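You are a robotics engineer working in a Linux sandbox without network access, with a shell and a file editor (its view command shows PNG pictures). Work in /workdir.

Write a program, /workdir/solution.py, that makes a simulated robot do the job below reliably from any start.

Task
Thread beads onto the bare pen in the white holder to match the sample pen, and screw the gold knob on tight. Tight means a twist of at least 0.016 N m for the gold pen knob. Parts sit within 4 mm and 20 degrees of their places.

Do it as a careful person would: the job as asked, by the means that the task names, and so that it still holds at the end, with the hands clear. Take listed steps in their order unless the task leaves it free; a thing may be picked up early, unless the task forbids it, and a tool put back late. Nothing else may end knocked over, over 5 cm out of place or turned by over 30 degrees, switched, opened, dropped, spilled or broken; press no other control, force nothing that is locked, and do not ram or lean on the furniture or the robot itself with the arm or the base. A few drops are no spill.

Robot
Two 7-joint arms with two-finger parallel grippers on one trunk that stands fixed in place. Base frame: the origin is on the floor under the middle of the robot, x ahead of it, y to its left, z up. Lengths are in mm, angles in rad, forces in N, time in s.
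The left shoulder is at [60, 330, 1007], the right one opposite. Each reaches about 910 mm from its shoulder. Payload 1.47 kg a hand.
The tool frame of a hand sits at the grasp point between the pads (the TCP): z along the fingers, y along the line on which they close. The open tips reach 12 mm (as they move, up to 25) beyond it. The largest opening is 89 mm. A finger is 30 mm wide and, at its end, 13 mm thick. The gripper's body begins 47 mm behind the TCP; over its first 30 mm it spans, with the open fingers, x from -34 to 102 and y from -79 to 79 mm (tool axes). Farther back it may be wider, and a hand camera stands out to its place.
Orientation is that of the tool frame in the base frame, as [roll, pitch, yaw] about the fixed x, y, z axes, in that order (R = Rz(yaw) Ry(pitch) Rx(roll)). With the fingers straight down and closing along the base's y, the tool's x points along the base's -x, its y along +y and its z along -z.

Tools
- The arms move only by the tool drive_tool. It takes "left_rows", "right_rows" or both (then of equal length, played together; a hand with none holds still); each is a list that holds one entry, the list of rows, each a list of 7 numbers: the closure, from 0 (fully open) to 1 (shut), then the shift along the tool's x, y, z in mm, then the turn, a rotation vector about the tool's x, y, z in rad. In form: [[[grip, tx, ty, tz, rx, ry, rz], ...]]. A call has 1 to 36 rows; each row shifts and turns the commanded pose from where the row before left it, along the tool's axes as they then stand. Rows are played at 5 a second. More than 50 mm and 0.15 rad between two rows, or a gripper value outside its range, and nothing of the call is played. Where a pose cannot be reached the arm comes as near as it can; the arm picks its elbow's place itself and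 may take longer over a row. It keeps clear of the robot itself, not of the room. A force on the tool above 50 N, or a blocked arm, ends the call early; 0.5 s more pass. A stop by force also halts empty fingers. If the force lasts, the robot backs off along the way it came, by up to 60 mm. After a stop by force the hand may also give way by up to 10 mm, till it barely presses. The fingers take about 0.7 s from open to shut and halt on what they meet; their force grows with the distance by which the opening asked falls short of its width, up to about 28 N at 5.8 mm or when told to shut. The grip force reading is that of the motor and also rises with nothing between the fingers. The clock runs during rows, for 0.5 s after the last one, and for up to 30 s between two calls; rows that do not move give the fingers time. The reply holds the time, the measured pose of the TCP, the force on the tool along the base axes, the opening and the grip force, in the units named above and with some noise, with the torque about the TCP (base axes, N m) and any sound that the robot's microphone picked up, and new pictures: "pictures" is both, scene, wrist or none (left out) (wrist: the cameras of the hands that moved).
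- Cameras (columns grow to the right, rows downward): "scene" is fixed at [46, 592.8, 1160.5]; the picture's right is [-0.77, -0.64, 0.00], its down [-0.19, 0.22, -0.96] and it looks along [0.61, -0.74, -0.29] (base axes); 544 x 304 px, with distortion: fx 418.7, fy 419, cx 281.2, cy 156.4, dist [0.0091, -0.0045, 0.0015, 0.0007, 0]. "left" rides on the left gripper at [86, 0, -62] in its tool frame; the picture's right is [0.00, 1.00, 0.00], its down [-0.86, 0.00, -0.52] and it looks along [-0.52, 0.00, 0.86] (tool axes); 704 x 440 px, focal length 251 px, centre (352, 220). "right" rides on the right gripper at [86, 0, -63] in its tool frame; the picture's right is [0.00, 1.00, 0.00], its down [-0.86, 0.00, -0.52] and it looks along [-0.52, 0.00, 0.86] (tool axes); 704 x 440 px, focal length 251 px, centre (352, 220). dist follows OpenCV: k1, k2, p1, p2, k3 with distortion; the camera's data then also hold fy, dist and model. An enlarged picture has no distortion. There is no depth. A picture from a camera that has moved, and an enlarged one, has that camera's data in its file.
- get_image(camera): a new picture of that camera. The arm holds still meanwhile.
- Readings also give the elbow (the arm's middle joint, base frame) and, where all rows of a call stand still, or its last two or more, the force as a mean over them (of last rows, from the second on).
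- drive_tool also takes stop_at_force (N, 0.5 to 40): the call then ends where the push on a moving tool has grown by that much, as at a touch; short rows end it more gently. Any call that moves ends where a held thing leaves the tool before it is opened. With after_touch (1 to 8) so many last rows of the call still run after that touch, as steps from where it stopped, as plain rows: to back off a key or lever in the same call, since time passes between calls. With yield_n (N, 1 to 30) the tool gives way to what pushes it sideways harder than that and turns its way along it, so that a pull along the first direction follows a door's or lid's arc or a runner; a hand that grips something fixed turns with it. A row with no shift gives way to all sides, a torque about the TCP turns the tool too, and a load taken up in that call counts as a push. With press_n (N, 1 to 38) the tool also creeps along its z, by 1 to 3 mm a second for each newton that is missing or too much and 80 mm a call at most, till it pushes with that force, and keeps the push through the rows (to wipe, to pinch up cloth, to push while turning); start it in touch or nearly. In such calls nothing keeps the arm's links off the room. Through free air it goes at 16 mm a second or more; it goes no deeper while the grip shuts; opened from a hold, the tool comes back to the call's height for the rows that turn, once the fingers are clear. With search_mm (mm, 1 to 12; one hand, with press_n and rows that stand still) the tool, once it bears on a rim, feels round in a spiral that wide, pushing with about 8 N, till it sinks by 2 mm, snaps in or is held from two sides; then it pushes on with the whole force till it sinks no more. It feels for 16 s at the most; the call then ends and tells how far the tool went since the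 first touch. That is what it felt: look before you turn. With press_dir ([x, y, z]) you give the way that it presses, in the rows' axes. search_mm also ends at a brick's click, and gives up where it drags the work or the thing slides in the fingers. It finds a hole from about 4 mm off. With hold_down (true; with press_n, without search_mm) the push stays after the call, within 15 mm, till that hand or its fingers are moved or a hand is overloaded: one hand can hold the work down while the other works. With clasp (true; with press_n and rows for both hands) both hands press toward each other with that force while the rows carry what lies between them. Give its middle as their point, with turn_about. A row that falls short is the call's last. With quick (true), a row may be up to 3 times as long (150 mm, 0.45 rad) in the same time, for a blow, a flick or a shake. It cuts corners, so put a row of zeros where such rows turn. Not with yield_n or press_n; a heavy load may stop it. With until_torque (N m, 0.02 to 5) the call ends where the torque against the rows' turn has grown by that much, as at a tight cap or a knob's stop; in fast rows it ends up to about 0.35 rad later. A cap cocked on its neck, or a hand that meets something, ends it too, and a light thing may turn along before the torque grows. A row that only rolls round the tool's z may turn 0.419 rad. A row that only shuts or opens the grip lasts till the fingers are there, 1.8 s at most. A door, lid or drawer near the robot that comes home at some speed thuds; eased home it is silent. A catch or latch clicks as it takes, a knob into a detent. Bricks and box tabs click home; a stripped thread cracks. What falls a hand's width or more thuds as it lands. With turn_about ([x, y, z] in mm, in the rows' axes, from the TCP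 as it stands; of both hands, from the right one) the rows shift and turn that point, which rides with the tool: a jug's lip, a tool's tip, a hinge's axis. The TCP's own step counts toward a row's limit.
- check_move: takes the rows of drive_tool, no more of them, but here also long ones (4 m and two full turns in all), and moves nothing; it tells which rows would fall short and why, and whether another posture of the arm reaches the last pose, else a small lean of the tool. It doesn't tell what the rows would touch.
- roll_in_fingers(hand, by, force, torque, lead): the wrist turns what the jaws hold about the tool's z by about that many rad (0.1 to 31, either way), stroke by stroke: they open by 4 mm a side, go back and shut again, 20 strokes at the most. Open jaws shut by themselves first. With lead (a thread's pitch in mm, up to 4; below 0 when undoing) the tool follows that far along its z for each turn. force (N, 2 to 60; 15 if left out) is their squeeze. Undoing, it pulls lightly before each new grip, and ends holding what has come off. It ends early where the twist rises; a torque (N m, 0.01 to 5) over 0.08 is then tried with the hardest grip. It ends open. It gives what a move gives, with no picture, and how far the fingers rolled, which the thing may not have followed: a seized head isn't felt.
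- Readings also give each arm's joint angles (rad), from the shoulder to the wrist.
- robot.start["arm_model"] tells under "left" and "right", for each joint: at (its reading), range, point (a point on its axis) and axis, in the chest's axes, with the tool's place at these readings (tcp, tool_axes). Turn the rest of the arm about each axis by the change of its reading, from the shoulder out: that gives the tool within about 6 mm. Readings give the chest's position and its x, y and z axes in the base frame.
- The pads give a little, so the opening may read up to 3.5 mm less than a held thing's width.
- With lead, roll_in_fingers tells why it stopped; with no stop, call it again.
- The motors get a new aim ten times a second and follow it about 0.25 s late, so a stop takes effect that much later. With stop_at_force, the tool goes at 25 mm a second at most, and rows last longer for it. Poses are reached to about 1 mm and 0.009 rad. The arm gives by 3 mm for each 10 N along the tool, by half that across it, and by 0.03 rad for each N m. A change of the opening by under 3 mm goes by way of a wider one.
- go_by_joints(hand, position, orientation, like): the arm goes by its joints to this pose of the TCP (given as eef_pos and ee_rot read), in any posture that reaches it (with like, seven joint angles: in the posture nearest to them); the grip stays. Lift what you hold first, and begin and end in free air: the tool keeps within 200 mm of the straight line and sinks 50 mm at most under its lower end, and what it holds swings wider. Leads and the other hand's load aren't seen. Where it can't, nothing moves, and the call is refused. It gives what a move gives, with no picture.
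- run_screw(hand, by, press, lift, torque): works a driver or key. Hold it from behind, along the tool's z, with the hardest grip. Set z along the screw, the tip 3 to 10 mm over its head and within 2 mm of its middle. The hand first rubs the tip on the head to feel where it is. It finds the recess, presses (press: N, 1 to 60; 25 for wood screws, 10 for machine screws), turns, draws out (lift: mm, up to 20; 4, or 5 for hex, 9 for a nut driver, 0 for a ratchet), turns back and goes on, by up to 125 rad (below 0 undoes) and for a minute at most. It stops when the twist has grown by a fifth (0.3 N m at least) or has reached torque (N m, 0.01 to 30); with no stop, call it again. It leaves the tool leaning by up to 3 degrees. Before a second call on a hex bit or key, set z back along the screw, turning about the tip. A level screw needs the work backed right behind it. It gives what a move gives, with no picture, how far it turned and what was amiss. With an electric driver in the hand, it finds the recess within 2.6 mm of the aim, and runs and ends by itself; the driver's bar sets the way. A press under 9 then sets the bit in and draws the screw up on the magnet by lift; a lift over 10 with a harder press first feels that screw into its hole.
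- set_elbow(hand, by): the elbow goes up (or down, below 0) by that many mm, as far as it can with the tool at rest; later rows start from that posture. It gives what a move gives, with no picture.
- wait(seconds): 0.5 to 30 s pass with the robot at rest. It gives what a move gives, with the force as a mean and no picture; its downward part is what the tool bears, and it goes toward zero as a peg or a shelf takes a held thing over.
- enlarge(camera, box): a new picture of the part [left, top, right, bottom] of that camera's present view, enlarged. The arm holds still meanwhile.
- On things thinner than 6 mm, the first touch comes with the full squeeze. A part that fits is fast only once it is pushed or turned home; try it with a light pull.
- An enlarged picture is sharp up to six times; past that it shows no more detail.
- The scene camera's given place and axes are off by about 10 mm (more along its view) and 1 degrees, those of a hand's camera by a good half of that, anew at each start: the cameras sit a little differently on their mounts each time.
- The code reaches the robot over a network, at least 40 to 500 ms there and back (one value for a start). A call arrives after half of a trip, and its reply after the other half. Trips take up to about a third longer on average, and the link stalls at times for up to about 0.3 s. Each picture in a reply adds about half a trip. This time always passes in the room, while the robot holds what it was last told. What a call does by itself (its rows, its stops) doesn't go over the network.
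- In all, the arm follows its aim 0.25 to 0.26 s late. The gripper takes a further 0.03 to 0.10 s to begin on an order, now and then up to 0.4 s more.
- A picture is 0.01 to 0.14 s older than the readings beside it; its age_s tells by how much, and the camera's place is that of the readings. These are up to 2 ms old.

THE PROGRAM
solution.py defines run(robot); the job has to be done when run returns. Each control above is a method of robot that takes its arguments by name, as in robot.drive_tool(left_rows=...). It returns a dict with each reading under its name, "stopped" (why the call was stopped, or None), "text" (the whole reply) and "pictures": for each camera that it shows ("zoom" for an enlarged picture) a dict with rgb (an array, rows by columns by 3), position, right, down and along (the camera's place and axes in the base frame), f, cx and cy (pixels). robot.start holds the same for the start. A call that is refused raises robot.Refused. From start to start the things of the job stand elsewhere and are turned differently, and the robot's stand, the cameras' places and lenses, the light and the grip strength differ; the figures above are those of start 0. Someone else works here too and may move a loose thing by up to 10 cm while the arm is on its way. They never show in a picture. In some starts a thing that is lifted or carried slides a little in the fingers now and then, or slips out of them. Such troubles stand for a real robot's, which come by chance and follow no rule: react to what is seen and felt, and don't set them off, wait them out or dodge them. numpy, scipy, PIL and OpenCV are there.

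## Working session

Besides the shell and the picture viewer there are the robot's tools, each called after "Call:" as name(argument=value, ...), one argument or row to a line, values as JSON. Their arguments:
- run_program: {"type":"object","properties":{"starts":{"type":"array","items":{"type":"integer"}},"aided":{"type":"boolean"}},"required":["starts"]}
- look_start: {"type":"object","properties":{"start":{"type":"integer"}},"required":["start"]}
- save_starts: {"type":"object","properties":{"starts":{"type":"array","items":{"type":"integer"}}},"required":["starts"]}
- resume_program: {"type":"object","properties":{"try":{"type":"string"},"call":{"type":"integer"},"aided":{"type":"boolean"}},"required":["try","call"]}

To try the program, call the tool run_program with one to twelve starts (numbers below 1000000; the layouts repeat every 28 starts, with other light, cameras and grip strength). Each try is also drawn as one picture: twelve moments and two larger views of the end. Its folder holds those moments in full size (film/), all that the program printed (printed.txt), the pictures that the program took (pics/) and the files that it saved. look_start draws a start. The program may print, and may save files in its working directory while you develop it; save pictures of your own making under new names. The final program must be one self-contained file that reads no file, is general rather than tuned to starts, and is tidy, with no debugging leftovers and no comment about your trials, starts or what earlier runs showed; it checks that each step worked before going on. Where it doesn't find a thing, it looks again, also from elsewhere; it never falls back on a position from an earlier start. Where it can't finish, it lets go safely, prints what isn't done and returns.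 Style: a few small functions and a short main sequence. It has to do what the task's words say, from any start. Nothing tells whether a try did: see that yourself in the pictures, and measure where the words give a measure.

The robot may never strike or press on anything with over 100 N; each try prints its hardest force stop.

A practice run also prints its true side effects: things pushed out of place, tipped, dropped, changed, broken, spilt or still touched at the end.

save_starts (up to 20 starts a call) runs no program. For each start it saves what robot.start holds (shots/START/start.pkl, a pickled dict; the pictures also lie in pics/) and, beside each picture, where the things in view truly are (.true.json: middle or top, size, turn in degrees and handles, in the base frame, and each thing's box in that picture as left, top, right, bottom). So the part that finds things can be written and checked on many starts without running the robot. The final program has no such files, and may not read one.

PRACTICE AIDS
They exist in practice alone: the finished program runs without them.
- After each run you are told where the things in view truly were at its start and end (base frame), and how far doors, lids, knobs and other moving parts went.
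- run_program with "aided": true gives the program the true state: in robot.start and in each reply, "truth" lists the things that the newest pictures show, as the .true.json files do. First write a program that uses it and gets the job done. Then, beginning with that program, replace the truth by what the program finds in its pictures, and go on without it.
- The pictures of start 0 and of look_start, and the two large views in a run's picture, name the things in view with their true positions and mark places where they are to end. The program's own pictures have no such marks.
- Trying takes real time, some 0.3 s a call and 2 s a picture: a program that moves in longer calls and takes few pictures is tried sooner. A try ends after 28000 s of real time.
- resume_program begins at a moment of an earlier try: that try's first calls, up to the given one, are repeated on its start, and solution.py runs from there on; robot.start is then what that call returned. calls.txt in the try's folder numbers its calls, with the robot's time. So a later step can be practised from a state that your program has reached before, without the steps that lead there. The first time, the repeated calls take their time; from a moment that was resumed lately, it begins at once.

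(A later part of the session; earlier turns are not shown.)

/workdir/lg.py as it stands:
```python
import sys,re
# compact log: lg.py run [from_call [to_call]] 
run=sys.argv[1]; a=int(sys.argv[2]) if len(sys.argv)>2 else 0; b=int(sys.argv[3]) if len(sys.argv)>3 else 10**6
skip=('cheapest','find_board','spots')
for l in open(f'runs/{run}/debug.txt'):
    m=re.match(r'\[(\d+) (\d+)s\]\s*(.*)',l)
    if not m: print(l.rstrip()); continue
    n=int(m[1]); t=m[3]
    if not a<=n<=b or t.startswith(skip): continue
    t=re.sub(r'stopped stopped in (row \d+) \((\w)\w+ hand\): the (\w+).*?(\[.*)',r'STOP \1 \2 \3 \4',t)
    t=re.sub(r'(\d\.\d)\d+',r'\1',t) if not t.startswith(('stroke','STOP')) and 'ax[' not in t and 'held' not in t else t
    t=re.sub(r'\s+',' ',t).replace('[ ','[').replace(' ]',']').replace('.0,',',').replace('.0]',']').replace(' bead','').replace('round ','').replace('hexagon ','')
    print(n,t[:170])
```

```bash
cd /workdir && python lg.py 032_start83 275 | grep -v -e 'locate' -e 'width' | cut -c1-130 | grep -e stroke -e STOP -e SURVEY -e 'track ->' -e caught -e depth | awk 'NR<12 || NR>40' | head -100
```

```text
279 depth 22.9 24.0
310 depth 15.9 17.5
342 STOP row 9 r force [0.2 0.1 0.9] [-0.06 0. 0.]
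342 knob depth 1.5
344 STOP row 4 r force [0.1 -0.9 -0.8] [-0.07 0. -0.01]
344 caught True 0.6
347 strokes 9.38 right 4.01 0.00
355 track -> [492.18 -269.74 756.62] ax[0.01 -0.14 0.99] 
357 stroke turned 0.00 along -0.19 to_go 36.01 askew -0.19 free True firm 0 shift 10.43
362 track -> [492.41 -270.12 756.21] ax[0.01 -0.14 0.99] 
364 stroke turned 4.02 along 0.02 to_go 32.01 askew -0.17 free True firm 0 shift 10.82
459 track -> [498.75 -294.66 751.29] ax[0.04 -0.11 0.99] 
461 stroke turned 0.39 along 0.03 to_go -2.92 askew -0.14 free False firm 1 shift 36.01
466 track -> [499.51 -305.29 750.27] ax[0.02 -0.05 1.] 
468 stroke turned 0.30 along 0.03 to_go -3.19 askew -0.11 free True firm 0 shift 46.60
469 STOP row 17 r torque [1.1 -1.2 0.5] [-0.04 -0.02 -0.01]
473 track -> [497.89 -304.53 750.37] ax[0.03 -0.06 1.] 
475 stroke turned 0.43 along -0.02 to_go -3.64 askew -0.13 free False firm 1 shift 45.62
480 track -> [501.03 -318.58 750.02] ax[-0. 0.02 1.] 
482 stroke turned 0.30 along 0.11 to_go -3.83 askew -0.02 free True firm 0 shift 59.96
483 STOP row 6 r torque [-0.7 0.8 0.2] [0. -0.01 -0.02]
487 track -> [501.24 -318.31 750.02] ax[-0.01 0.02 1.] 
489 stroke turned 0.12 along 0.01 to_go -3.94 askew -0.01 free False firm 1 shift 59.73
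490 STOP row 6 r torque [0.7 -0.6 0.9] [0.04 -0.03 0.]
494 track -> [501.29 -318.18 750.02] ax[-0.01 0.02 1.] 
495 stroke turned 0.11 along -0.01 to_go -4.05 askew -0.02 free False firm 2 shift 59.61
496 STOP row 6 r torque [0.2 -0.5 0.4] [-0.01 -0.01 -0.04]
500 track -> [501.29 -318.29 750.03] ax[-0.01 0.02 1.] 
502 stroke turned 0.12 along 0.01 to_go -4.16 askew -0.01 free False firm 3 shift 59.72
503 STOP row 6 r torque [-0.8 0. -0.5] [0. 0. -0.03]
507 track -> [501.46 -318.03 750.02] ax[-0.01 0.02 1.] 
508 stroke turned 0.11 along -0.01 to_go -4.27 askew -0.02 free False firm 4 shift 59.49
514 STOP row 6 r force [0.5 -0.5 -3.] [0. -0.01 -0.01]
518 track -> [494.7 -263.99 750.18] ax[-0.05 0.01 1.] 
521 SURVEY {'pens': True}
556 strokes 9.29 right 4.19 0.00
563 track -> [493.02 -262.44 757.28] ax[-0. -0.15 0.99] 
565 stroke turned 0.00 along 0.03 to_go -4.27 askew -0.07 free False firm 0 shift 3.33
570 track -> None 
570 SURVEY {'pens': True}
605 strokes 29.36 right 1.57 60.00
612 track -> None 
612 SURVEY {'pens': True}
647 strokes 38.43 right 1.22 60.00
654 track -> None 
654 SURVEY {'pens': True}
```

```bash
cd /workdir && python lg.py 032_start83 350 | grep -v -e 'locate' | cut -c1-130 | grep -e 'stroke ' -e 'track ->' | awk 'NR<32' | sed 's/stroke turned/T/; s/askew.*free//' ; python lg.py 032_start83 508 | cut -c1-170; cat src/e_find.py
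```

```text
355 track -> [492.18 -269.74 756.62] ax[0.01 -0.14 0.99] 
357 T 0.00 along -0.19 to_go 36.01  True firm 0 shift 10.43
362 track -> [492.41 -270.12 756.21] ax[0.01 -0.14 0.99] 
364 T 4.02 along 0.02 to_go 32.01  True firm 0 shift 10.82
369 track -> [493.27 -270.77 755.69] ax[0.01 -0.14 0.99] 
371 T 4.02 along 0.01 to_go 28.00  True firm 0 shift 11.54
376 track -> [492.97 -270.28 755.49] ax[0.01 -0.14 0.99] 
378 T 4.01 along 0.01 to_go 24.00  True firm 0 shift 11.02
383 track -> [493.62 -275.7 754.55] ax[0.01 -0.13 0.99] 
385 T 4.02 along -0.06 to_go 19.92  True firm 0 shift 16.48
390 track -> [494.63 -276.3 753.95] ax[0.01 -0.13 0.99] 
392 T 4.01 along 0.02 to_go 15.93  True firm 0 shift 17.20
397 track -> [495.08 -276.13 753.45] ax[0.01 -0.13 0.99] 
399 T 4.01 along 0.01 to_go 11.93  True firm 0 shift 17.12
404 track -> [495.13 -284.02 752.5] ax[0.01 -0.11 0.99] 
406 T 4.01 along -0.02 to_go 7.90  True firm 0 shift 24.92
411 track -> [495.47 -283.77 751.82] ax[0.01 -0.11 0.99] 
413 T 4.02 along 0.03 to_go 3.92  True firm 0 shift 24.72
418 track -> [495.81 -283.85 751.72] ax[0.01 -0.11 0.99] 
419 T 3.91 along -0.01 to_go -0.01  True firm 0 shift 24.84
424 track -> [496.03 -284.44 751.15] ax[0.01 -0.11 0.99] 
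426 T 0.70 along 0.01 to_go -0.70  True firm 0 shift 25.47
431 track -> [496.01 -284.6 751.08] ax[0.01 -0.11 0.99] 
433 T 0.70 along -0.00 to_go -1.40  True firm 0 shift 25.62
438 track -> [496.32 -284.76 751.05] ax[0. -0.11 0.99] 
440 T 0.58 along -0.00 to_go -1.98  False firm 1 shift 25.83
445 track -> [496.47 -284.42 751.08] ax[0. -0.11 0.99] 
447 T 0.29 along 0.00 to_go -2.27  False firm 2 shift 25.52
452 track -> [498.13 -294.12 751.33] ax[0.04 -0.11 0.99] 
454 T 0.29 along -0.01 to_go -2.57  True firm 0 shift 35.36
459 track -> [498.75 -294.66 751.29] ax[0.04 -0.11 0.99] 
508 width right 11 -> 15.5 10.7 [-0.2 -0.4 0.] at [500.4 -313.2 945.6]
508 stroke turned 0.11 along -0.01 to_go -4.27 askew -0.02 free False firm 4 shift 59.49
511 width right 10 -> 15.6 13.7 [0.5 0.2 -0.4] at [500.2 -312.9 946.]
514 STOP row 6 r force [0.5 -0.5 -3.] [0. -0.01 -0.01]
518 track 2.5 154.2
518 track -> [494.7 -263.99 750.18] ax[-0.05 0.01 1.] 
520 width right 11 -> 10.9 0.1 [-0.1 -1. 0.2] at [485.7 -264.4 945.9]
521 SURVEY {'pens': True}
556 find_pens -> [493.4 -260.26 759.96] ax[0.01 -0.18 0.98] [607.78 -205.42 758.07] ax[-0. -0.01 1.] 
556 strokes 9.29 right 4.19 0.00
563 track 2.0 174.0
563 track -> [493.02 -262.44 757.28] ax[-0. -0.15 0.99] 
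565 width right 11 -> 15.8 11.1 [-0.7 -0.1 0.6] at [493.3 -291.7 950.5]
565 stroke turned 0.00 along 0.03 to_go -4.27 askew -0.07 free False firm 0 shift 3.33
570 track 1.4 114.1
570 track -> None 
570 SURVEY {'pens': True}
605 find_pens -> [730.05 -164.99 749.89] ax[0.3 0.08 0.95] [607.29 -205.31 758.13] ax[-0. -0.01 1.] 
605 strokes 29.36 right 1.57 60.00
612 track 1.2 98.4
612 track -> None 
612 SURVEY {'pens': True}
613 posture right [-0.5 1.1 1.2 1.0 -0.3 0.9 -0.6] z 1028.1
647 find_pens -> [730.63 -165.03 750.46] ax[0.42 0.14 0.9] [607.07 -205.79 757.93] ax[-0. -0.01 1.] 
647 strokes 38.43 right 1.22 60.00
654 track 1.3 105.5
654 track -> None 
654 SURVEY {'pens': True}
689 find_pens -> [733.96 -169.77 744.18] ax[0.37 0.25 0.89] [607.2 -205.62 757.94] ax[-0. -0.01 1.] 
691 END

# ---------------------------------------------------------------- finding things on the table

class TopView:
    """Several views laid onto a level plane; only what lies in that plane comes out sharp."""
    STEP = 1.5

    def __init__(self, views, height):
        self.plane = table_points(self.STEP, height)
        layers = np.array([sample(view.light, view.pixels(self.plane), np.nan) for view in views])
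        seen = np.isfinite(layers[..., :1])
        weights = seen * np.array([unit(view.eye - self.plane)[..., 2:] ** 4 for view in views], np.float32)
        self.field = sum(w * np.nan_to_num(edge_field(layer)) for w, layer in zip(weights, layers)) / (weights.sum(0) + 0.1)
        layers.sort(0)
        count = seen.sum(0, keepdims=True)
        self.light = np.nan_to_num(sum(np.take_along_axis(layers, k, 0)[0] for k in ((count - 1) // 2, count // 2)) / 2)

    def outline(self, corners, blur=1.0):
        """For each place, how well the polygon (corners as complex numbers) round it follows edges."""
        reach = int(abs(corners).max() / self.STEP) + 4
        kernel = np.zeros((2 * reach + 1, 2 * reach + 1), complex)
        for start, end in zip(corners, np.roll(corners, 1)):
            line = np.linspace(start, end, int(abs(end - start) * 2) + 1) / self.STEP
            direction = np.exp(2j * (np.pi / 2 - np.angle(end - start)))
            np.add.at(kernel, (np.int32(line.real + reach + 0.5), np.int32(line.imag + reach + 0.5)), direction)
        kernel /= abs(kernel).sum()
        return sum(cv2.filter2D(self.field[..., k], -1, cv2.GaussianBlur(part, (0, 0), blur), borderType=0)
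                   for k, part in enumerate((kernel.real, kernel.imag)))

    def peaks(self, scores, count, apart):
        """The highest peaks of a stack of score maps: their places, layers and scores."""
        score = np.max(scores, 0)
        around = np.ones((2 * int(apart / self.STEP) + 1,) * 2)
        i, j = np.nonzero((score == cv2.dilate(score, around)) & (score > 0))
        order = np.argsort(-score[i, j])[:count]
        i, j = i[order], j[order]
        return self.plane[i, j], np.argmax(scores, 0)[i, j], score[i, j]

    def rectangles(self, half, turns, count):
        """The likeliest places and turns of a rectangle with these half sides."""
        corners = np.array([[1, 1], [-1, 1], [-1, -1], [1, -1]]) * half @ [1, 1j]
        p, layer, _ = self.peaks([self.outline(corners * np.exp(1j * turn)) for turn in turns], count, 35)
        return p, rot(turns[layer, None] * UP)


def find_board(views):
    p, R = TopView(views, BOARD).rectangles(BOARD_HALF, np.radians(np.arange(-20, 20, 1)), 1)
    return Pose(p[0], R[0])


def fit_pen(shape, views, p, R):
    """The pose of a pen whose holder's top lies at p, upright or leaning."""
    rough, fine = fit_of(shape, views, 2), fit_of(shape, views, 1)
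    leaning = rot(grid(*[np.arange(-0.3, 0.31, 0.05)] * 2, [0])) @ R
    seeds = p - 22 * leaning[:, :, 2], leaning
    seeds = best(1, *climb(rough, *best(3, *seeds, rough(*seeds)), 2.5, 0.03, 8))
    return winner(*climb(fine, *seeds, 1, 0.012))


def find_pens(views, filled, known):
    """The pen in the white holder and the sample pen in the dark one; not far from where they were last known."""
    top = TopView(views, BOARD + 20)
    p, R = top.rectangles((35, 35), np.radians(np.arange(0, 90, 5)), 8 if known else 4)
    if known:
        old = np.array([pen.at(22) for pen in known])
        moved = abs(length(p[:, None] - old).min(1) - 85) < 45
        p, R = np.r_[old, p[moved]], np.r_[[pen.R for pen in known], R[moved]]
    poses, values = zip(*[fit_pen(pen_shape(filled), views, *place) for place in zip(p, R)])
    dark, white = sorted(np.argsort(values)[-2:],
                         key=lambda i: np.median(top.light[length((top.plane - p[i])[..., :2]) < 33]))
    return poses[white], fit_pen(FINISHED_PEN, views, p[dark], R[dark])[0]


def spots(kind, views, tops, board):
    """Where on the table this kind of part may lie, the likeliest place first."""
    circle = kind.shape.radius * 0.9 * np.exp(2j * np.pi * np.arange(24) / 24)
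    near = np.exp(-(off_board(board, tops[0].plane) / 220) ** 2)
    colour = np.array([cv2.GaussianBlur(likeness(top.light, kind.colour), (0, 0), 2) * near for top in tops])
    p, layer, score = tops[0].peaks([top.outline(circle) for top in tops] * colour, 40, 8)
    p[:, 2] = np.array([top.plane[0, 0, 2] for top in tops])[layer]
    p = p[score > 0.25 * score[0]]
    weight = sample(colour.max(0), (p[:, 1::-1] - AREA[0, ::-1]) / TopView.STEP)
    p, _, values = climb(fit_of(kind.shape, views, 0.7), p, spun(len(p)), 2, [0, 0, 0.4], 7, 10)
    return p[np.argsort(-values * weight)]
```

View /workdir/runs/032_start83/film.png

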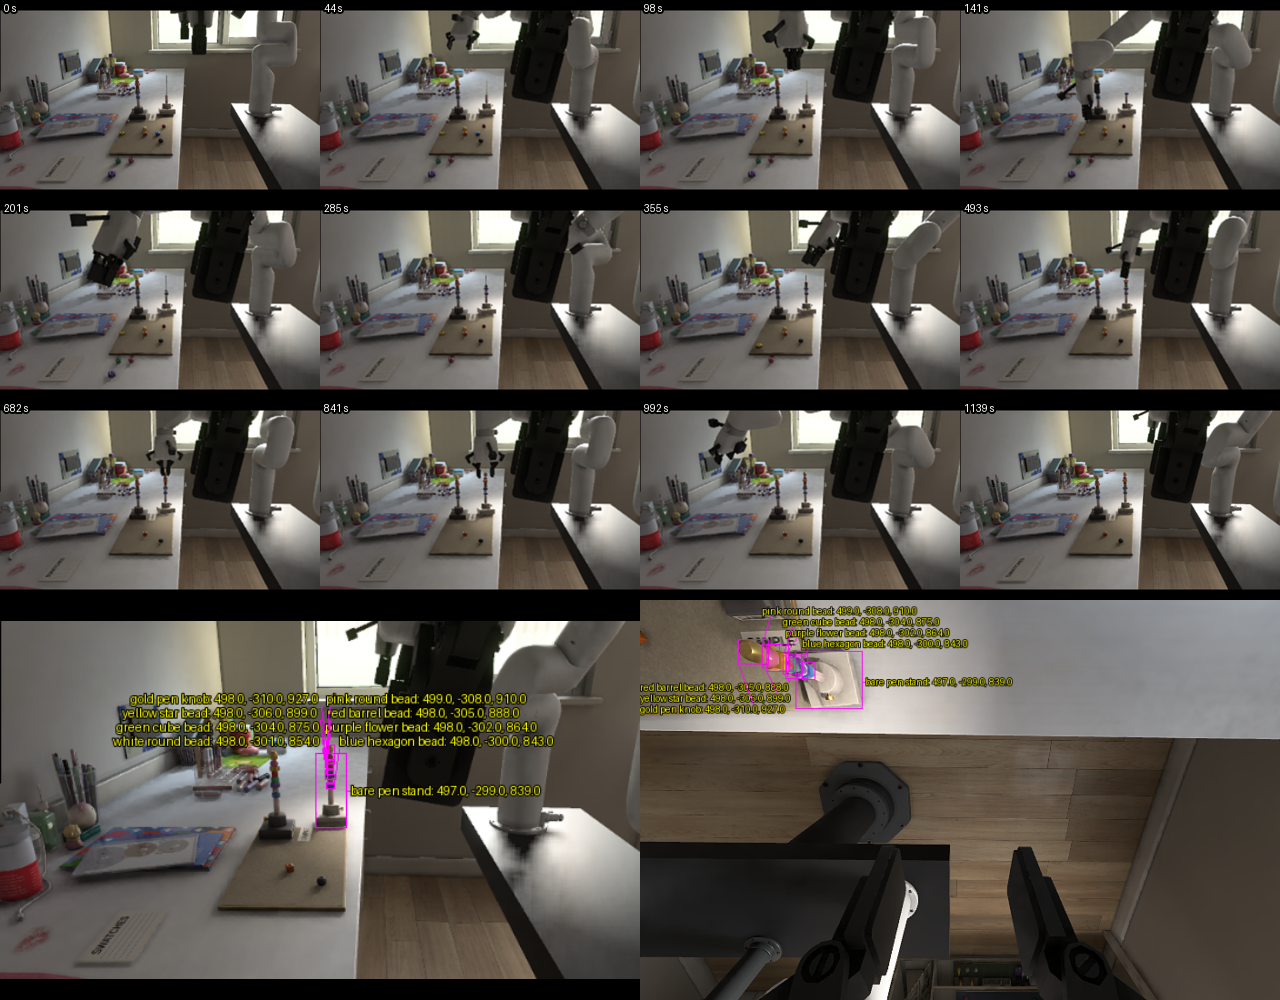

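```bash
cd /workdir && ls && wc -l src/*.py && cat src/a_geo.py src/b_shapes.py src/c_view.py
```

```text
__pycache__
cache
cal.py
cal2.py
cal3.py
dev
dl.py
ev.py
g.py
kin.py
lg.py
mk.sh
mont.py
o0.txt
o1.txt
o7.txt
pics
rl.py
runs
shots
solution.py
src
src_022
src_023
src_027
start0
t1.py
t10.py
t11.py
t12.py
t13.py
t14.py
t15.py
t16.py
t17.py
t18.py
t19.py
t2.py
t20.py
t21.py
t22.py
t23.py
t24.py
t25.py
t3.py
t4.py
t5.py
t6.py
t7.py
t8.py
t9.py
tab.py
z1.py
z10.py
z11.py
z12.py
z13.py
z14.py
z15.py
z16.py
z17.py
z18.py
z2.py
z3.py
z4.py
z5.py
z6.py
z7.py
z8.py
z9.py
   82 src/a_geo.py
  110 src/b_shapes.py
  118 src/c_view.py
  160 src/d_fit.py
   84 src/e_find.py
  187 src/f_arm.py
  205 src/g_plan.py
  315 src/h_task.py
 1261 total
"""Thread beads onto the bare pen in the order of the sample pen and screw the gold knob on."""
from dataclasses import dataclass, field
from itertools import combinations, groupby, islice, product

import cv2
import numpy as np
from scipy.spatial.transform import Rotation

TABLE, BOARD = 750.0, 758.0             # heights of the table and of the bead board on it
AREA = np.array([[380, -450], [920, 450]])  # the part of the table that is searched
UP = np.array([0.0, 0.0, 1.0])
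rng = np.random.default_rng(0)


class GiveUp(Exception):
    """The job cannot be carried on."""


# ---------------------------------------------------------------- geometry

def length(v):
    return np.linalg.norm(v, axis=-1)


def unit(v):
    return v / (length(v)[..., None] + 1e-12)


def rot(vector):
    return Rotation.from_rotvec(vector).as_matrix()


def rotvec(matrix):
    return Rotation.from_matrix(matrix).as_rotvec()


def angle_between(a, b):
    return length(rotvec(a @ b.T))


def turn_onto(a, b):
    """The smallest rotation that takes direction a to direction b."""
    across = np.cross(a, b)
    return rot(unit(across) * np.arctan2(length(across), a @ b))


def grid(*axes):
    """All combinations of the values on the axes, one in each row."""
    return np.stack(np.meshgrid(*axes, indexing="ij"), -1).reshape(-1, len(axes)).astype(float)


def lean(heading, tilt):
    """Hand pointing down, its camera toward the heading and its fingers leaning that way (degrees)."""
    heading, tilt = (np.radians(angle)[..., None] for angle in (heading, tilt))
    return rot(heading * UP) @ rot(tilt * [0, -1, 0]) @ np.diag([1.0, -1, -1])


@dataclass
class Pose:
    p: np.ndarray
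    R: np.ndarray = field(default_factory=lambda: np.eye(3))

    @property
    def axis(self):
        return self.R[:, 2]

    def __matmul__(self, other):
        return Pose(self.p + self.R @ other.p, self.R @ other.R)

    def inverse(self):
        return Pose(-self.R.T @ self.p, self.R.T)

    def shifted(self, by):
        return Pose(self.p + by, self.R)

    def at(self, height):
        return self.p + height * self.axis


def box_distance(points, low, high):
    return length(np.maximum(np.maximum(low - points, points - high), 0))


# ---------------------------------------------------------------- the things of the job

class Shape:
    """A mesh swept round z. The profile runs from the bottom to the top as (radius, z, follows the outline)."""

    def __init__(self, profile, outline=(1.0,) * 36, step=2.0, hollow=True):
        profile, outline = np.array(profile, float), np.array(outline)
        nodes = np.vstack([np.linspace(a, b, int(abs(b[1] - a[1]) / step) + 1, endpoint=False)
                           for a, b in zip(profile, profile[1:])] + [profile[-1]])
        ring = np.exp(2j * np.pi * np.arange(len(outline)) / len(outline))
        flat = nodes[:, :1] * (1 + nodes[:, 2:] * (outline - 1)) * ring
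        corner = np.dstack([flat.real, flat.imag, nodes[:, 1:2] + 0 * outline])
        beside = np.roll(corner, -1, 1)
        normal = unit(np.cross(beside[:-1] - corner[1:], beside[1:] - corner[:-1]))
        pairs = [(corner[1:-1], corner[:-1]), (beside[1:-1], corner[1:]),
                 (normal[:-1], normal), (normal[1:], np.roll(normal, 1, 1))]
        start, end, n1, n2 = (np.vstack([part.reshape(-1, 3) for part in pair]) for pair in pairs)
        bend = (n1 * n2).sum(1)
        convex = (bend < 0.9999) & ((np.cross(n1, n2) * (end - start)).sum(1) < 0)
        hole = hollow & (length(start[:, :2]) < 3.5) & (length(end[:, :2]) < 3.5)
        n1[hole] = n2[hole] = np.sign(start[hole, 2:]) * UP
        convex[hole] = bend[hole] < 0.8
        self.ends = np.stack([start, end], 1)[convex]
        self.sides = n1[convex], n2[convex]
        self.crease = bend[convex] < 0.8
        self.points = corner.reshape(-1, 3)
        self.height = np.ptp(profile[:, 1])
        self.radius = abs(flat).max()


def bead(rim, outline=(1.0,) * 36):
    """A bead with a countersunk hole; rim lists (radius, z) of its upper half from the waist to the top."""
    top = rim[-1][1]
    upper = [(r, z, 1) for r, z in rim] + [(3.4, top, 0), (2.3, top - 1.3, 0), (0.1, top - 1.3, 0)]
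    return Shape([(r, -z, s) for r, z, s in upper[::-1] if z] + upper, outline)


def barrel(waist, end, top):
    """A bead whose side is an arc of an ellipse."""
    return bead([(np.sqrt(waist ** 2 + (end ** 2 - waist ** 2) * k ** 2), k * top) for k in np.linspace(0, 1, 6)])


def polygon(sides, rounding):
    angle = (np.arange(48) * 2 * np.pi / 48 + np.pi / sides) % (2 * np.pi / sides) - np.pi / sides
    return np.minimum(1 / np.cos(angle), rounding)


@dataclass(eq=False)
class Kind:
    name: str
    shape: Shape
    colour: tuple       # log of red, green and blue against the grey of the table
    width: float        # between the pads
    grips: int = 36     # evenly spread directions from its x axis along which the pads can close on it
    first: float = 0.0  # angle of the first of them (degrees)


CUBE = bead([(6.4, 5.7), (5.7, 6.5)], polygon(4, 1.32))
BALL = barrel(8.4, 5.2, 7)
BEADS = [
    Kind("blue hexagon bead", bead([(7.9, 5), (7.5, 5.5)], polygon(6, 1.13)), (-0.87, -0.37, 0.04), 16, 6),
    Kind("white round bead", barrel(7.4, 4.5, 6), (0.15, 0.11, 0.04), 14),
    Kind("purple flower bead", bead([(11.2, 3.7), (10.2, 4.5)], [1, .98, .92, .83, .77, .83, .92, .98] * 6),
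         (-0.37, -0.74, -0.09), 19.5, 6, 30),
    Kind("green cube bead", CUBE, (-0.83, -0.17, -0.5), 13, 4),
    Kind("red barrel bead", barrel(7.3, 6.5, 6.5), (-0.03, -1.19, -1.18), 14),
    Kind("yellow star bead", bead([(11.6, 4), (10.9, 4.5)], [1, .92, .82, .71, .64, .71, .82, .92] * 5),
         (0.25, 0.04, -1.19), 20.5, 10),
    Kind("pink round bead", BALL, (0.13, -0.48, -0.25), 16),
    Kind("black round bead", BALL, (-1.27, -1.31, -1.32), 16),
    Kind("orange cube bead", CUBE, (0.08, -0.55, -1.33), 13, 4),
]
KNOB = Kind("gold knob", Shape([(0.1, -7.3, 0), (2.3, -7.3, 0), (3.4, -8.5, 0), (5.8, -8.5, 0), (8, -5, 0),
                                (8, 3.9, 0), (4.5, 8.5, 0), (0.1, 8.5, 0)]), (0.11, -0.09, -0.62), 16)

# A pen's frame lies under the middle of its holder.
COLLAR_Z, TIP_Z = 83.5, 172.0           # where the first bead rests and where the rod ends
KNOB_Z = 177.0                          # the middle of the knob, half way down its thread
ROD_END = Shape([(1.4, -12, 0), (1.4, -1, 0), (0.7, 0, 0), (0.1, 0, 0)], hollow=False)
PAST_ROD = Shape([(1.4, 2, 0), (1.4, 10, 0)], hollow=False)
HOLDER = [(30, 0, 1), (34.3, 0, 1), (34.3, 22.7, 1), (20.2, 22.7, 0), (20.2, 44, 0), (6.3, 44, 0), (6.3, 80, 0),
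          (5.8, 80, 0), (5.8, COLLAR_Z, 0)]
BOARD_HALF = np.array([100, 175])


def pen_shape(filled):
    """A pen in its holder with beads up to a height."""
    beads = [(8, COLLAR_Z, 0), (8, filled, 0)] if filled > COLLAR_Z else []
    rod = [(1.4, filled, 0), (1.4, TIP_Z - 1, 0), (0.7, TIP_Z, 0)] if filled < TIP_Z else [(4, filled + 4, 0)]
    return Shape(HOLDER + beads + rod, polygon(4, 1.42)[::2], 6, False)


FINISHED_PEN = pen_shape(TIP_Z + 6)


def off_board(board, points, rim=0):
    """How far outside the board's outline, less a rim, the points lie."""
    return box_distance(((points - board.p) @ board.R)[..., :2], rim - BOARD_HALF, BOARD_HALF - rim)


def pen_balls(pen, filled=TIP_Z + 10):
    """Balls (x, y, z, radius) that cover a pen with beads up to a height, and its holder with the thumb screw."""
    rim = np.linspace(-31, 31, 11)
    balls = np.vstack([grid(rim, [-31, 31], [19.4], [4]), grid([-31, 31], rim, [19.4], [4]), [0, 0, 30, 24],
                       grid([-26, 26], [0], [33], [7]), grid([0], [-26, 26], [33], [7]),
                       grid([0], [0], range(50, 84, 6), [7]), grid([0], [0], np.arange(92, filled, 7), [12]),
                       grid([0], [0], np.arange(TIP_Z - 2, filled, -5), [3])])
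    return np.c_[pen.p + balls[:, :3] @ pen.R.T, balls[:, 3]]


# ---------------------------------------------------------------- pictures

class Camera:
    """The camera of a picture, corrected by its mount's shift and turn."""

    def __init__(self, picture, mount):
        axes = np.array([picture["right"], picture["down"], picture["along"]]).T
        self.eye = np.array(picture["position"]) + axes @ mount[:3]
        self.axes = axes @ rot(mount[3:] / 250)
        self.f = picture["f"]
        self.centre = np.array([picture["cx"], picture["cy"]]) - 0.5

    def pixels(self, points):
        local = (points - self.eye) @ self.axes
        return self.centre + self.f * local[..., :2] / np.maximum(local[..., 2:], 1)

    def rays(self, pixels):
        return np.c_[(pixels - self.centre) / self.f, np.ones(len(pixels))] @ self.axes.T


class View(Camera):
    """A picture as the log of its colours against the grey of the table."""

    def __init__(self, picture, mount=np.zeros(6), grey=np.zeros(3)):
        super().__init__(picture, mount)
        self.light = np.log(cv2.GaussianBlur(picture["rgb"].astype(np.float32), (0, 0), 0.7) + 6) - np.float32(grey)
        self.edge_maps = {}

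    def edges(self, blur):
        if blur not in self.edge_maps:
            self.edge_maps[blur] = cv2.GaussianBlur(edge_field(self.light), (0, 0), blur)
        return self.edge_maps[blur]


def tint(light):
    return light - light.mean(-1, keepdims=True)


def likeness(light, colour):
    """From 0 to 1: how much each pixel looks like the colour. Its brightness counts little."""
    seen, wanted = tint(light), tint(np.float32(colour))
    strength = np.clip(seen @ wanted / (wanted @ wanted), 0.75, 1.25)[..., None]
    off_tint = length(seen - strength * wanted) / (0.05 + 0.07 * length(wanted))
    off_brightness = (light.mean(-1) - np.float32(np.mean(colour))) / (0.55 + 2 * length(wanted))
    return np.exp(-0.5 * (off_tint ** 2 + off_brightness ** 2))


def edge_field(light):
    """Strength (0 to 1) and direction of the edges, as a vector at twice the edge's angle."""
    layers = np.dstack([light.mean(2), 2 * tint(light)])
    dx, dy = (cv2.Sobel(layers, -1, *order, scale=1 / 8) for order in ((1, 0), (0, 1)))
    xx, yy, xy = ((a * b).sum(2) for a, b in ((dx, dx), (dy, dy), (dx, dy)))
    strength = np.sqrt(xx + yy) + 1e-6
    return np.dstack([yy - xx, -2 * xy]) / (strength * (strength + 0.06))[..., None]


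def table_grey(pictures):
    """The commonest colour in the pictures."""
    light = np.vstack([View(picture).light[::4, ::4].reshape(-1, 3) for picture in pictures])
    grey = np.median(light, 0)
    for _ in range(8):
        grey = np.average(light, 0, np.exp(-(length(tint(light - grey)) / 0.08) ** 2))
    return grey


def sample(image, pixels, outside=0.0):
    """The image's values at any array of pixel positions."""
    flat = pixels.reshape(-1, 2)
    table = np.resize(flat.astype(np.float32), (len(flat) // 512 + 1, 512, 2))
    values = cv2.remap(image, table, None, cv2.INTER_LINEAR, borderValue=(outside,) * 4)
    return values.reshape(-1, *image.shape[2:])[:len(flat)].reshape(*pixels.shape[:-1], *image.shape[2:])


def table_points(step, height):
    x, y = (np.arange(low, high, step) for low, high in AREA.T)
    return grid(x, y, [height]).reshape(len(x), len(y), 3)


def matched_pixels(views):
    """For each pair of views, the pixels at which both show the same speck of the table."""
    sift, found = cv2.SIFT_create(1500, contrastThreshold=0.015), []
    plane = table_points(0.7, BOARD)
    for view in views:
        grey = sample(np.exp(view.light.mean(2)) - 6, view.pixels(plane))
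        keys, marks = sift.detectAndCompute(np.uint8(np.clip(grey, 0, 255)), None)
        found.append((plane[0, 0] + 0.7 * np.array([[k.pt[1], k.pt[0], 0] for k in keys]), marks))
    matches = []
    for (i, (p, a)), (j, (q, b)) in combinations(enumerate(found), 2):
        good = [(p[m.queryIdx], q[m.trainIdx]) for m, n in cv2.BFMatcher().knnMatch(a, b, k=2)
                if m.distance < 0.7 * n.distance and length(p[m.queryIdx] - q[m.trainIdx]) < 45]
        if good:
            good = rng.permutation(good)[:150]
            matches.append((i, j, views[i].pixels(good[:, 0]), views[j].pixels(good[:, 1])))
    return matches


def calibrate(pictures):
    """The camera's mount for which the lines of sight of matched specks meet."""
    matches = matched_pixels([View(picture) for picture in pictures])

    def misses(mount):
        views = [Camera(picture, mount) for picture in pictures]
        eye, base, a, b = (np.vstack(column) for column in zip(*[
            (views[i].eye + 0 * u[:, :1], views[j].eye - views[i].eye + 0 * u[:, :1],
             unit(views[i].rays(u)), unit(views[j].rays(v))) for i, j, u, v in matches]))
        across = np.cross(a, b)
        specks = eye + a * ((np.cross(base, b) * across).sum(1) / length(across) ** 2)[:, None]
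        spread = np.hypot(length(np.cross(base, a)), length(np.cross(base, b)))
        return np.r_[350 * (across * base).sum(1) / spread, 0.15 * (specks[:, 2] - BOARD)]

    mount = np.zeros(6)
    for scale in (5, 3, 2, 1, 0.5, 0.3, 0.2, 0.2):
        miss = misses(mount)
        slope = np.array([misses(mount + 1e-3 * step) - miss for step in np.eye(6)]).T / 1e-3
        weight = 1 / (1 + (miss / scale) ** 2)
        mount = mount - np.linalg.solve(slope.T @ (slope * weight[:, None]) + 1e-3 * np.eye(6), slope.T @ (weight * miss))
    return mount
```

```bash
cd /workdir && cat src/d_fit.py src/e_find.py
```

```text
# ---------------------------------------------------------------- fitting shapes to pictures

def edge_score(shape, view, p, R, blur, toll=0.0, creases=True):
    """For many poses at once: the length (mm) of the shape's visible edges that the picture bears out, less a toll."""
    sight = np.einsum("nij,ni->nj", R, view.eye - p)
    one, other = (sight @ side.T - (side * shape.ends[:, 0]).sum(1) for side in shape.sides)
    facing = np.minimum(one, other) > 0.25 * length(sight)[:, None]
    pose, edge = np.nonzero((one * other < 0) | (facing & shape.crease & creases))
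    pixels = view.pixels(p[pose, None] + shape.ends[edge] @ R[pose].transpose(0, 2, 1))
    run = (pixels[:, 1] - pixels[:, 0]) @ [1, 1j] + 1e-9
    seen = sample(view.edges(blur), pixels.mean(1)) @ [1, 1j]
    gain = ((seen * np.conj(run) / run).real - toll) * abs(run)
    return np.bincount(pose, gain, len(p)) * ((p - view.eye) @ view.axes[:, 2]) / view.f


def fit_of(shape, views, blur):
    return lambda p, R: sum(edge_score(shape, view, p, R, blur) for view in views) / len(views)


def climb(score, p, R, shift, turn, rounds=12, brood=24):
    """Improve each of the poses by a random search that narrows to a fifth of the given steps."""
    for scale in np.geomspace(1, 0.2, rounds):
        steps = scale * rng.normal(size=(len(p), brood, 6)) * (rng.random((len(p), brood, 6)) < 0.6)
        steps[:, 0] = 0
        new_p = (p[:, None] + steps[..., :3] * shift).reshape(-1, 3)
        new_R = rot((steps[..., 3:] * turn).reshape(-1, 3)) @ np.repeat(R, brood, 0)
        values = score(new_p, new_R).reshape(-1, brood)
        chosen = values.argmax(1) + brood * np.arange(len(p))
        p, R = new_p[chosen], new_R[chosen]
    return p, R, values.max(1)


def best(count, p, R, values):
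    order = np.argsort(-values)[:count]
    return p[order], R[order]


def winner(p, R, values):
    return Pose(p[values.argmax()], R[values.argmax()]), values.max()


def spun(count):
    return rot(rng.uniform(0, 2 * np.pi, (count, 1)) * UP)


def locate(kind, view, place, strictness):
    """The pose of a part that lies about this place; None if it is not there. Only beads are taken to lean."""
    coarse, middle, fine = (fit_of(kind.shape, [view], blur) for blur in (6, 2, 1))
    free = UP if kind is KNOB else np.ones(3)
    lying = spun(500) @ rot([np.pi / 2, 0, 0]) if kind is KNOB else Rotation.random(500, rng).as_matrix()
    turns = np.r_[spun(300), lying]
    p = place + rng.uniform(-4, 4, (len(turns), 3)) * [1, 1, 0]
    p, R = best(2, *climb(coarse, *best(12, p, turns, coarse(p, turns)), [1.5, 1.5, 0], 0.25 * free, 7))
    p, R = np.r_[p, p[0] + rng.normal(0, 0.3, (len(turns), 3))], np.r_[R, turns]
    p, R = best(4, *climb(middle, *best(16, p, R, middle(p, R)), [0.6, 0.6, 0], 0.2 * free, 7))
    R = np.r_[R, rot([[0, 0, np.pi / 2], [0, 0, -np.pi / 2]]) @ R[0]]
    p, R = np.tile(p[[0, 1, 2, 3, 0, 0]], (2, 1)), np.r_[R, R @ rot([np.pi, 0, 0])]
    p, R = best(5, *climb(middle, p, R, [0.6, 0.6, 0], 0.2 * free, 6, 16))
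    pose, value = winner(*climb(fine, p, R, [0.4, 0.4, 0], 0.07 * free, 10, 16))
    inside = pose.p + 0.7 * kind.shape.points[::7] @ pose.R.T
    colour = np.mean(likeness(sample(view.light, view.pixels(inside)), kind.colour) ** 0.25)
    vivid = length(tint(np.array(kind.colour))) > 0.2
    outline = edge_score(kind.shape, view, pose.p[None], pose.R[None], 1, creases=False)[0] / kind.shape.radius
    note('locate', kind.name, value / kind.shape.radius, colour, outline)
    distinct = colour > 0.45 and (vivid or outline > 2.45 * strictness ** 0.5)
    return pose if distinct and value > 4.3 * strictness * kind.shape.radius else None


def at_rest(kind, sightings, board):
    """The pose of a lying part from (view, pose) pairs: set level, and as high as the lines of sight agree."""
    def joint(shift, R):
        return sum(edge_score(kind.shape, view, pose.p + shift, R, 2) for view, pose in sightings)

    turns = np.array([pose.R for _, pose in sightings])
    if kind is not KNOB:
        turns = np.r_[turns, Rotation.random(600, rng).as_matrix()]
    shifts = np.zeros((len(turns), 3))
    seeds = best(6, shifts, turns, joint(shifts, turns))
    R = winner(*climb(joint, *seeds, 0.2, 0.12 * (UP if kind is KNOB else 1)))[0].R
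    upright = abs(R[2, 2])
    if not 0.26 < upright < 0.94:
        R = turn_onto(R[:, 2], unit(R[:, 2] * (UP if upright > 0.5 else 1 - UP))) @ R
    supports = np.r_[TABLE, BOARD:BOARD + 30]
    middles = supports[:, None] - (kind.shape.points @ R[2]).min()
    places = np.array([view.eye + (pose.p - view.eye) * (middles - view.eye[2]) / (pose.p - view.eye)[2]
                       for view, pose in sightings])
    usual = TABLE if off_board(board, places[-1, 1], -3 if upright > 0.94 else 4) > 0 else BOARD
    doubt = length(places[0] - places[-1]) + 2 * (supports != usual) + (supports > BOARD)
    return Pose(places[-1, doubt.argmin()], R)


def follow(kind, view, guess):
    """The pose of a held part that is expected near the guess; its axis is changed only on clear evidence."""
    ray = unit(guess.p - view.eye)

    def near_guess(blur):
        return lambda p, R: (edge_score(kind.shape, view, p, R, blur, 0.25 / blur ** 0.5)
                             - 0.5 * length(p - guess.p) - 2 * ((p - guess.p) @ ray) ** 2)

    def search(turn):
        spread = rng.normal(size=(2, 1200, 3)) * rng.random((2, 1200, 1))
        p, R = guess.p + 4 * np.cross(ray, spread[0]), rot(0.4 * turn * spread[1]) @ guess.R
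        p, R = best(4, *climb(near_guess(4), *best(12, p, R, near_guess(4)(p, R)), 0.8, 0.15 * turn, 8))
        return winner(*climb(near_guess(1.5), p, R, 0.35, 0.06 * turn))

    (level, value), (tilted, more) = search(UP), search(np.ones(3))
    note('follow', kind.name, value, more - value, np.degrees(length(tilted.axis - level.axis)))
    return tilted if more > min(value + 15, 2.3 * value + 1) and length(tilted.axis - level.axis) > 0.17 else level


def rod_tip(views, pen):
    """The rod's tip where both of two close views show it, or None."""
    def support(blur):
        def score(p, R):
            end, past = (np.array([edge_score(shape, view, p, R, blur) for view in views]) for shape in (ROD_END, PAST_ROD))
            return np.sqrt(np.maximum(end - np.maximum(past, 0), 0).prod(0)) * (1 - 0.04 * length(p - pen.at(TIP_Z)))
        return score

    p = pen.at(TIP_Z) + grid(*[np.arange(-8, 8.1, 0.6)] * 2, np.arange(-4, 4.1, 1.6))
    R = np.tile(pen.R, (len(p), 1, 1))
    p, R = best(6, *climb(support(3), *best(20, p, R, support(4)(p, R)), [0.4, 0.4, 1], 0, 6))
    pose, value = winner(*climb(support(1.2), p, R, [0.2, 0.2, 0.6], 0))
    note('rod_tip', value)
    return pose.p if value > 3 else None


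def track(pen, views):
    """The pose of the finished pen after it has moved a little or turned clockwise; None if its knob is not seen."""
    def at_knob(blur):
        def score(p, R):
            off = p - pen.at(KNOB_Z)
            return fit_of(KNOB.shape, views, blur)(p, R) * (1 - 0.01 * length(off)) - 0.2 * (off @ pen.axis) ** 2
        return score

    def whole(blur):
        return lambda p, R: fit_of(FINISHED_PEN, views, blur)(p - KNOB_Z * R[..., 2], R)

    p, R = pen.at(KNOB_Z) + grid(*[np.arange(-15, 15.1, 1)] * 2, [0]), np.tile(pen.R, (31 ** 2, 1, 1))
    free = np.array([1, 1, 2.5 * (length(views[0].eye - views[1].eye) > 50)])   # the height shows only from two sides
    p, R = best(3, *climb(at_knob(2), *best(12, p, R, at_knob(3)(p, R)), 0.6 * free, 0, 6))
    knob, value = winner(*climb(at_knob(1), p, R, 0.25 * free, 0, 8))
    R = turn_onto(pen.axis, unit(knob.p - pen.p)) @ pen.R @ rot(rng.uniform(-1.1, 0.3, (1500, 1)) * UP)
    p, R = np.tile(knob.p, (1500, 1)), rot(rng.normal(0, 0.02, (1500, 3)) * (1 - UP)) @ R
    p, R = best(3, *climb(whole(2), *best(12, p, R, whole(4)(p, R)), 0, [0.01, 0.01, 0.05], 6))
    pose, more = winner(*climb(whole(1), p, R, 0, [0.003, 0.003, 0.02], 8))
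    note('track', value / KNOB.shape.radius, more)
    return pose.shifted(-KNOB_Z * pose.axis) if value > 2 * KNOB.shape.radius else None


def beads_on(pen, view, top):
    """The kinds of the beads on a pen from the bottom up to a height, read as bands of colour on its near side."""
    toward = unit(np.cross(pen.axis, np.cross(view.eye - pen.p, pen.axis)))
    frame = np.array([np.cross(pen.axis, toward), toward, pen.axis])
    strip = grid(np.arange(-4, 4.1), [7], np.arange(COLLAR_Z + 3, top, 0.5)).reshape(9, -1, 3)
    light = sample(view.light, view.pixels(pen.p + strip @ frame))
    labels = np.argmax([likeness(light, kind.colour).mean(0) for kind in BEADS], 0)
    bands = [k for k, run in groupby(cv2.medianBlur(np.uint8([labels]), 5)[0]) if len(list(run)) >= 7]
    return [BEADS[k] for k, _ in groupby(bands)]


# ---------------------------------------------------------------- finding things on the table

class TopView:
    """Several views laid onto a level plane; only what lies in that plane comes out sharp."""
    STEP = 1.5

    def __init__(self, views, height):
        self.plane = table_points(self.STEP, height)
        layers = np.array([sample(view.light, view.pixels(self.plane), np.nan) for view in views])
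        seen = np.isfinite(layers[..., :1])
        weights = seen * np.array([unit(view.eye - self.plane)[..., 2:] ** 4 for view in views], np.float32)
        self.field = sum(w * np.nan_to_num(edge_field(layer)) for w, layer in zip(weights, layers)) / (weights.sum(0) + 0.1)
        layers.sort(0)
        count = seen.sum(0, keepdims=True)
        self.light = np.nan_to_num(sum(np.take_along_axis(layers, k, 0)[0] for k in ((count - 1) // 2, count // 2)) / 2)

    def outline(self, corners, blur=1.0):
        """For each place, how well the polygon (corners as complex numbers) round it follows edges."""
        reach = int(abs(corners).max() / self.STEP) + 4
        kernel = np.zeros((2 * reach + 1, 2 * reach + 1), complex)
        for start, end in zip(corners, np.roll(corners, 1)):
            line = np.linspace(start, end, int(abs(end - start) * 2) + 1) / self.STEP
            direction = np.exp(2j * (np.pi / 2 - np.angle(end - start)))
            np.add.at(kernel, (np.int32(line.real + reach + 0.5), np.int32(line.imag + reach + 0.5)), direction)
        kernel /= abs(kernel).sum()
        return sum(cv2.filter2D(self.field[..., k], -1, cv2.GaussianBlur(part, (0, 0), blur), borderType=0)
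                   for k, part in enumerate((kernel.real, kernel.imag)))

    def peaks(self, scores, count, apart):
        """The highest peaks of a stack of score maps: their places, layers and scores."""
        score = np.max(scores, 0)
        around = np.ones((2 * int(apart / self.STEP) + 1,) * 2)
        i, j = np.nonzero((score == cv2.dilate(score, around)) & (score > 0))
        order = np.argsort(-score[i, j])[:count]
        i, j = i[order], j[order]
        return self.plane[i, j], np.argmax(scores, 0)[i, j], score[i, j]

    def rectangles(self, half, turns, count):
        """The likeliest places and turns of a rectangle with these half sides."""
        corners = np.array([[1, 1], [-1, 1], [-1, -1], [1, -1]]) * half @ [1, 1j]
        p, layer, _ = self.peaks([self.outline(corners * np.exp(1j * turn)) for turn in turns], count, 35)
        return p, rot(turns[layer, None] * UP)


def find_board(views):
    p, R = TopView(views, BOARD).rectangles(BOARD_HALF, np.radians(np.arange(-20, 20, 1)), 1)
    return Pose(p[0], R[0])


def fit_pen(shape, views, p, R):
    """The pose of a pen whose holder's top lies at p, upright or leaning."""
    rough, fine = fit_of(shape, views, 2), fit_of(shape, views, 1)
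    leaning = rot(grid(*[np.arange(-0.3, 0.31, 0.05)] * 2, [0])) @ R
    seeds = p - 22 * leaning[:, :, 2], leaning
    seeds = best(1, *climb(rough, *best(3, *seeds, rough(*seeds)), 2.5, 0.03, 8))
    return winner(*climb(fine, *seeds, 1, 0.012))


def find_pens(views, filled, known):
    """The pen in the white holder and the sample pen in the dark one; not far from where they were last known."""
    top = TopView(views, BOARD + 20)
    p, R = top.rectangles((35, 35), np.radians(np.arange(0, 90, 5)), 8 if known else 4)
    if known:
        old = np.array([pen.at(22) for pen in known])
        moved = abs(length(p[:, None] - old).min(1) - 85) < 45
        p, R = np.r_[old, p[moved]], np.r_[[pen.R for pen in known], R[moved]]
    poses, values = zip(*[fit_pen(pen_shape(filled), views, *place) for place in zip(p, R)])
    dark, white = sorted(np.argsort(values)[-2:],
                         key=lambda i: np.median(top.light[length((top.plane - p[i])[..., :2]) < 33]))
    return poses[white], fit_pen(FINISHED_PEN, views, p[dark], R[dark])[0]


def spots(kind, views, tops, board):
    """Where on the table this kind of part may lie, the likeliest place first."""
    circle = kind.shape.radius * 0.9 * np.exp(2j * np.pi * np.arange(24) / 24)
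    near = np.exp(-(off_board(board, tops[0].plane) / 220) ** 2)
    colour = np.array([cv2.GaussianBlur(likeness(top.light, kind.colour), (0, 0), 2) * near for top in tops])
    p, layer, score = tops[0].peaks([top.outline(circle) for top in tops] * colour, 40, 8)
    p[:, 2] = np.array([top.plane[0, 0, 2] for top in tops])[layer]
    p = p[score > 0.25 * score[0]]
    weight = sample(colour.max(0), (p[:, 1::-1] - AREA[0, ::-1]) / TopView.STEP)
    p, _, values = climb(fit_of(kind.shape, views, 0.7), p, spun(len(p)), 2, [0, 0, 0.4], 7, 10)
    return p[np.argsort(-values * weight)]
```

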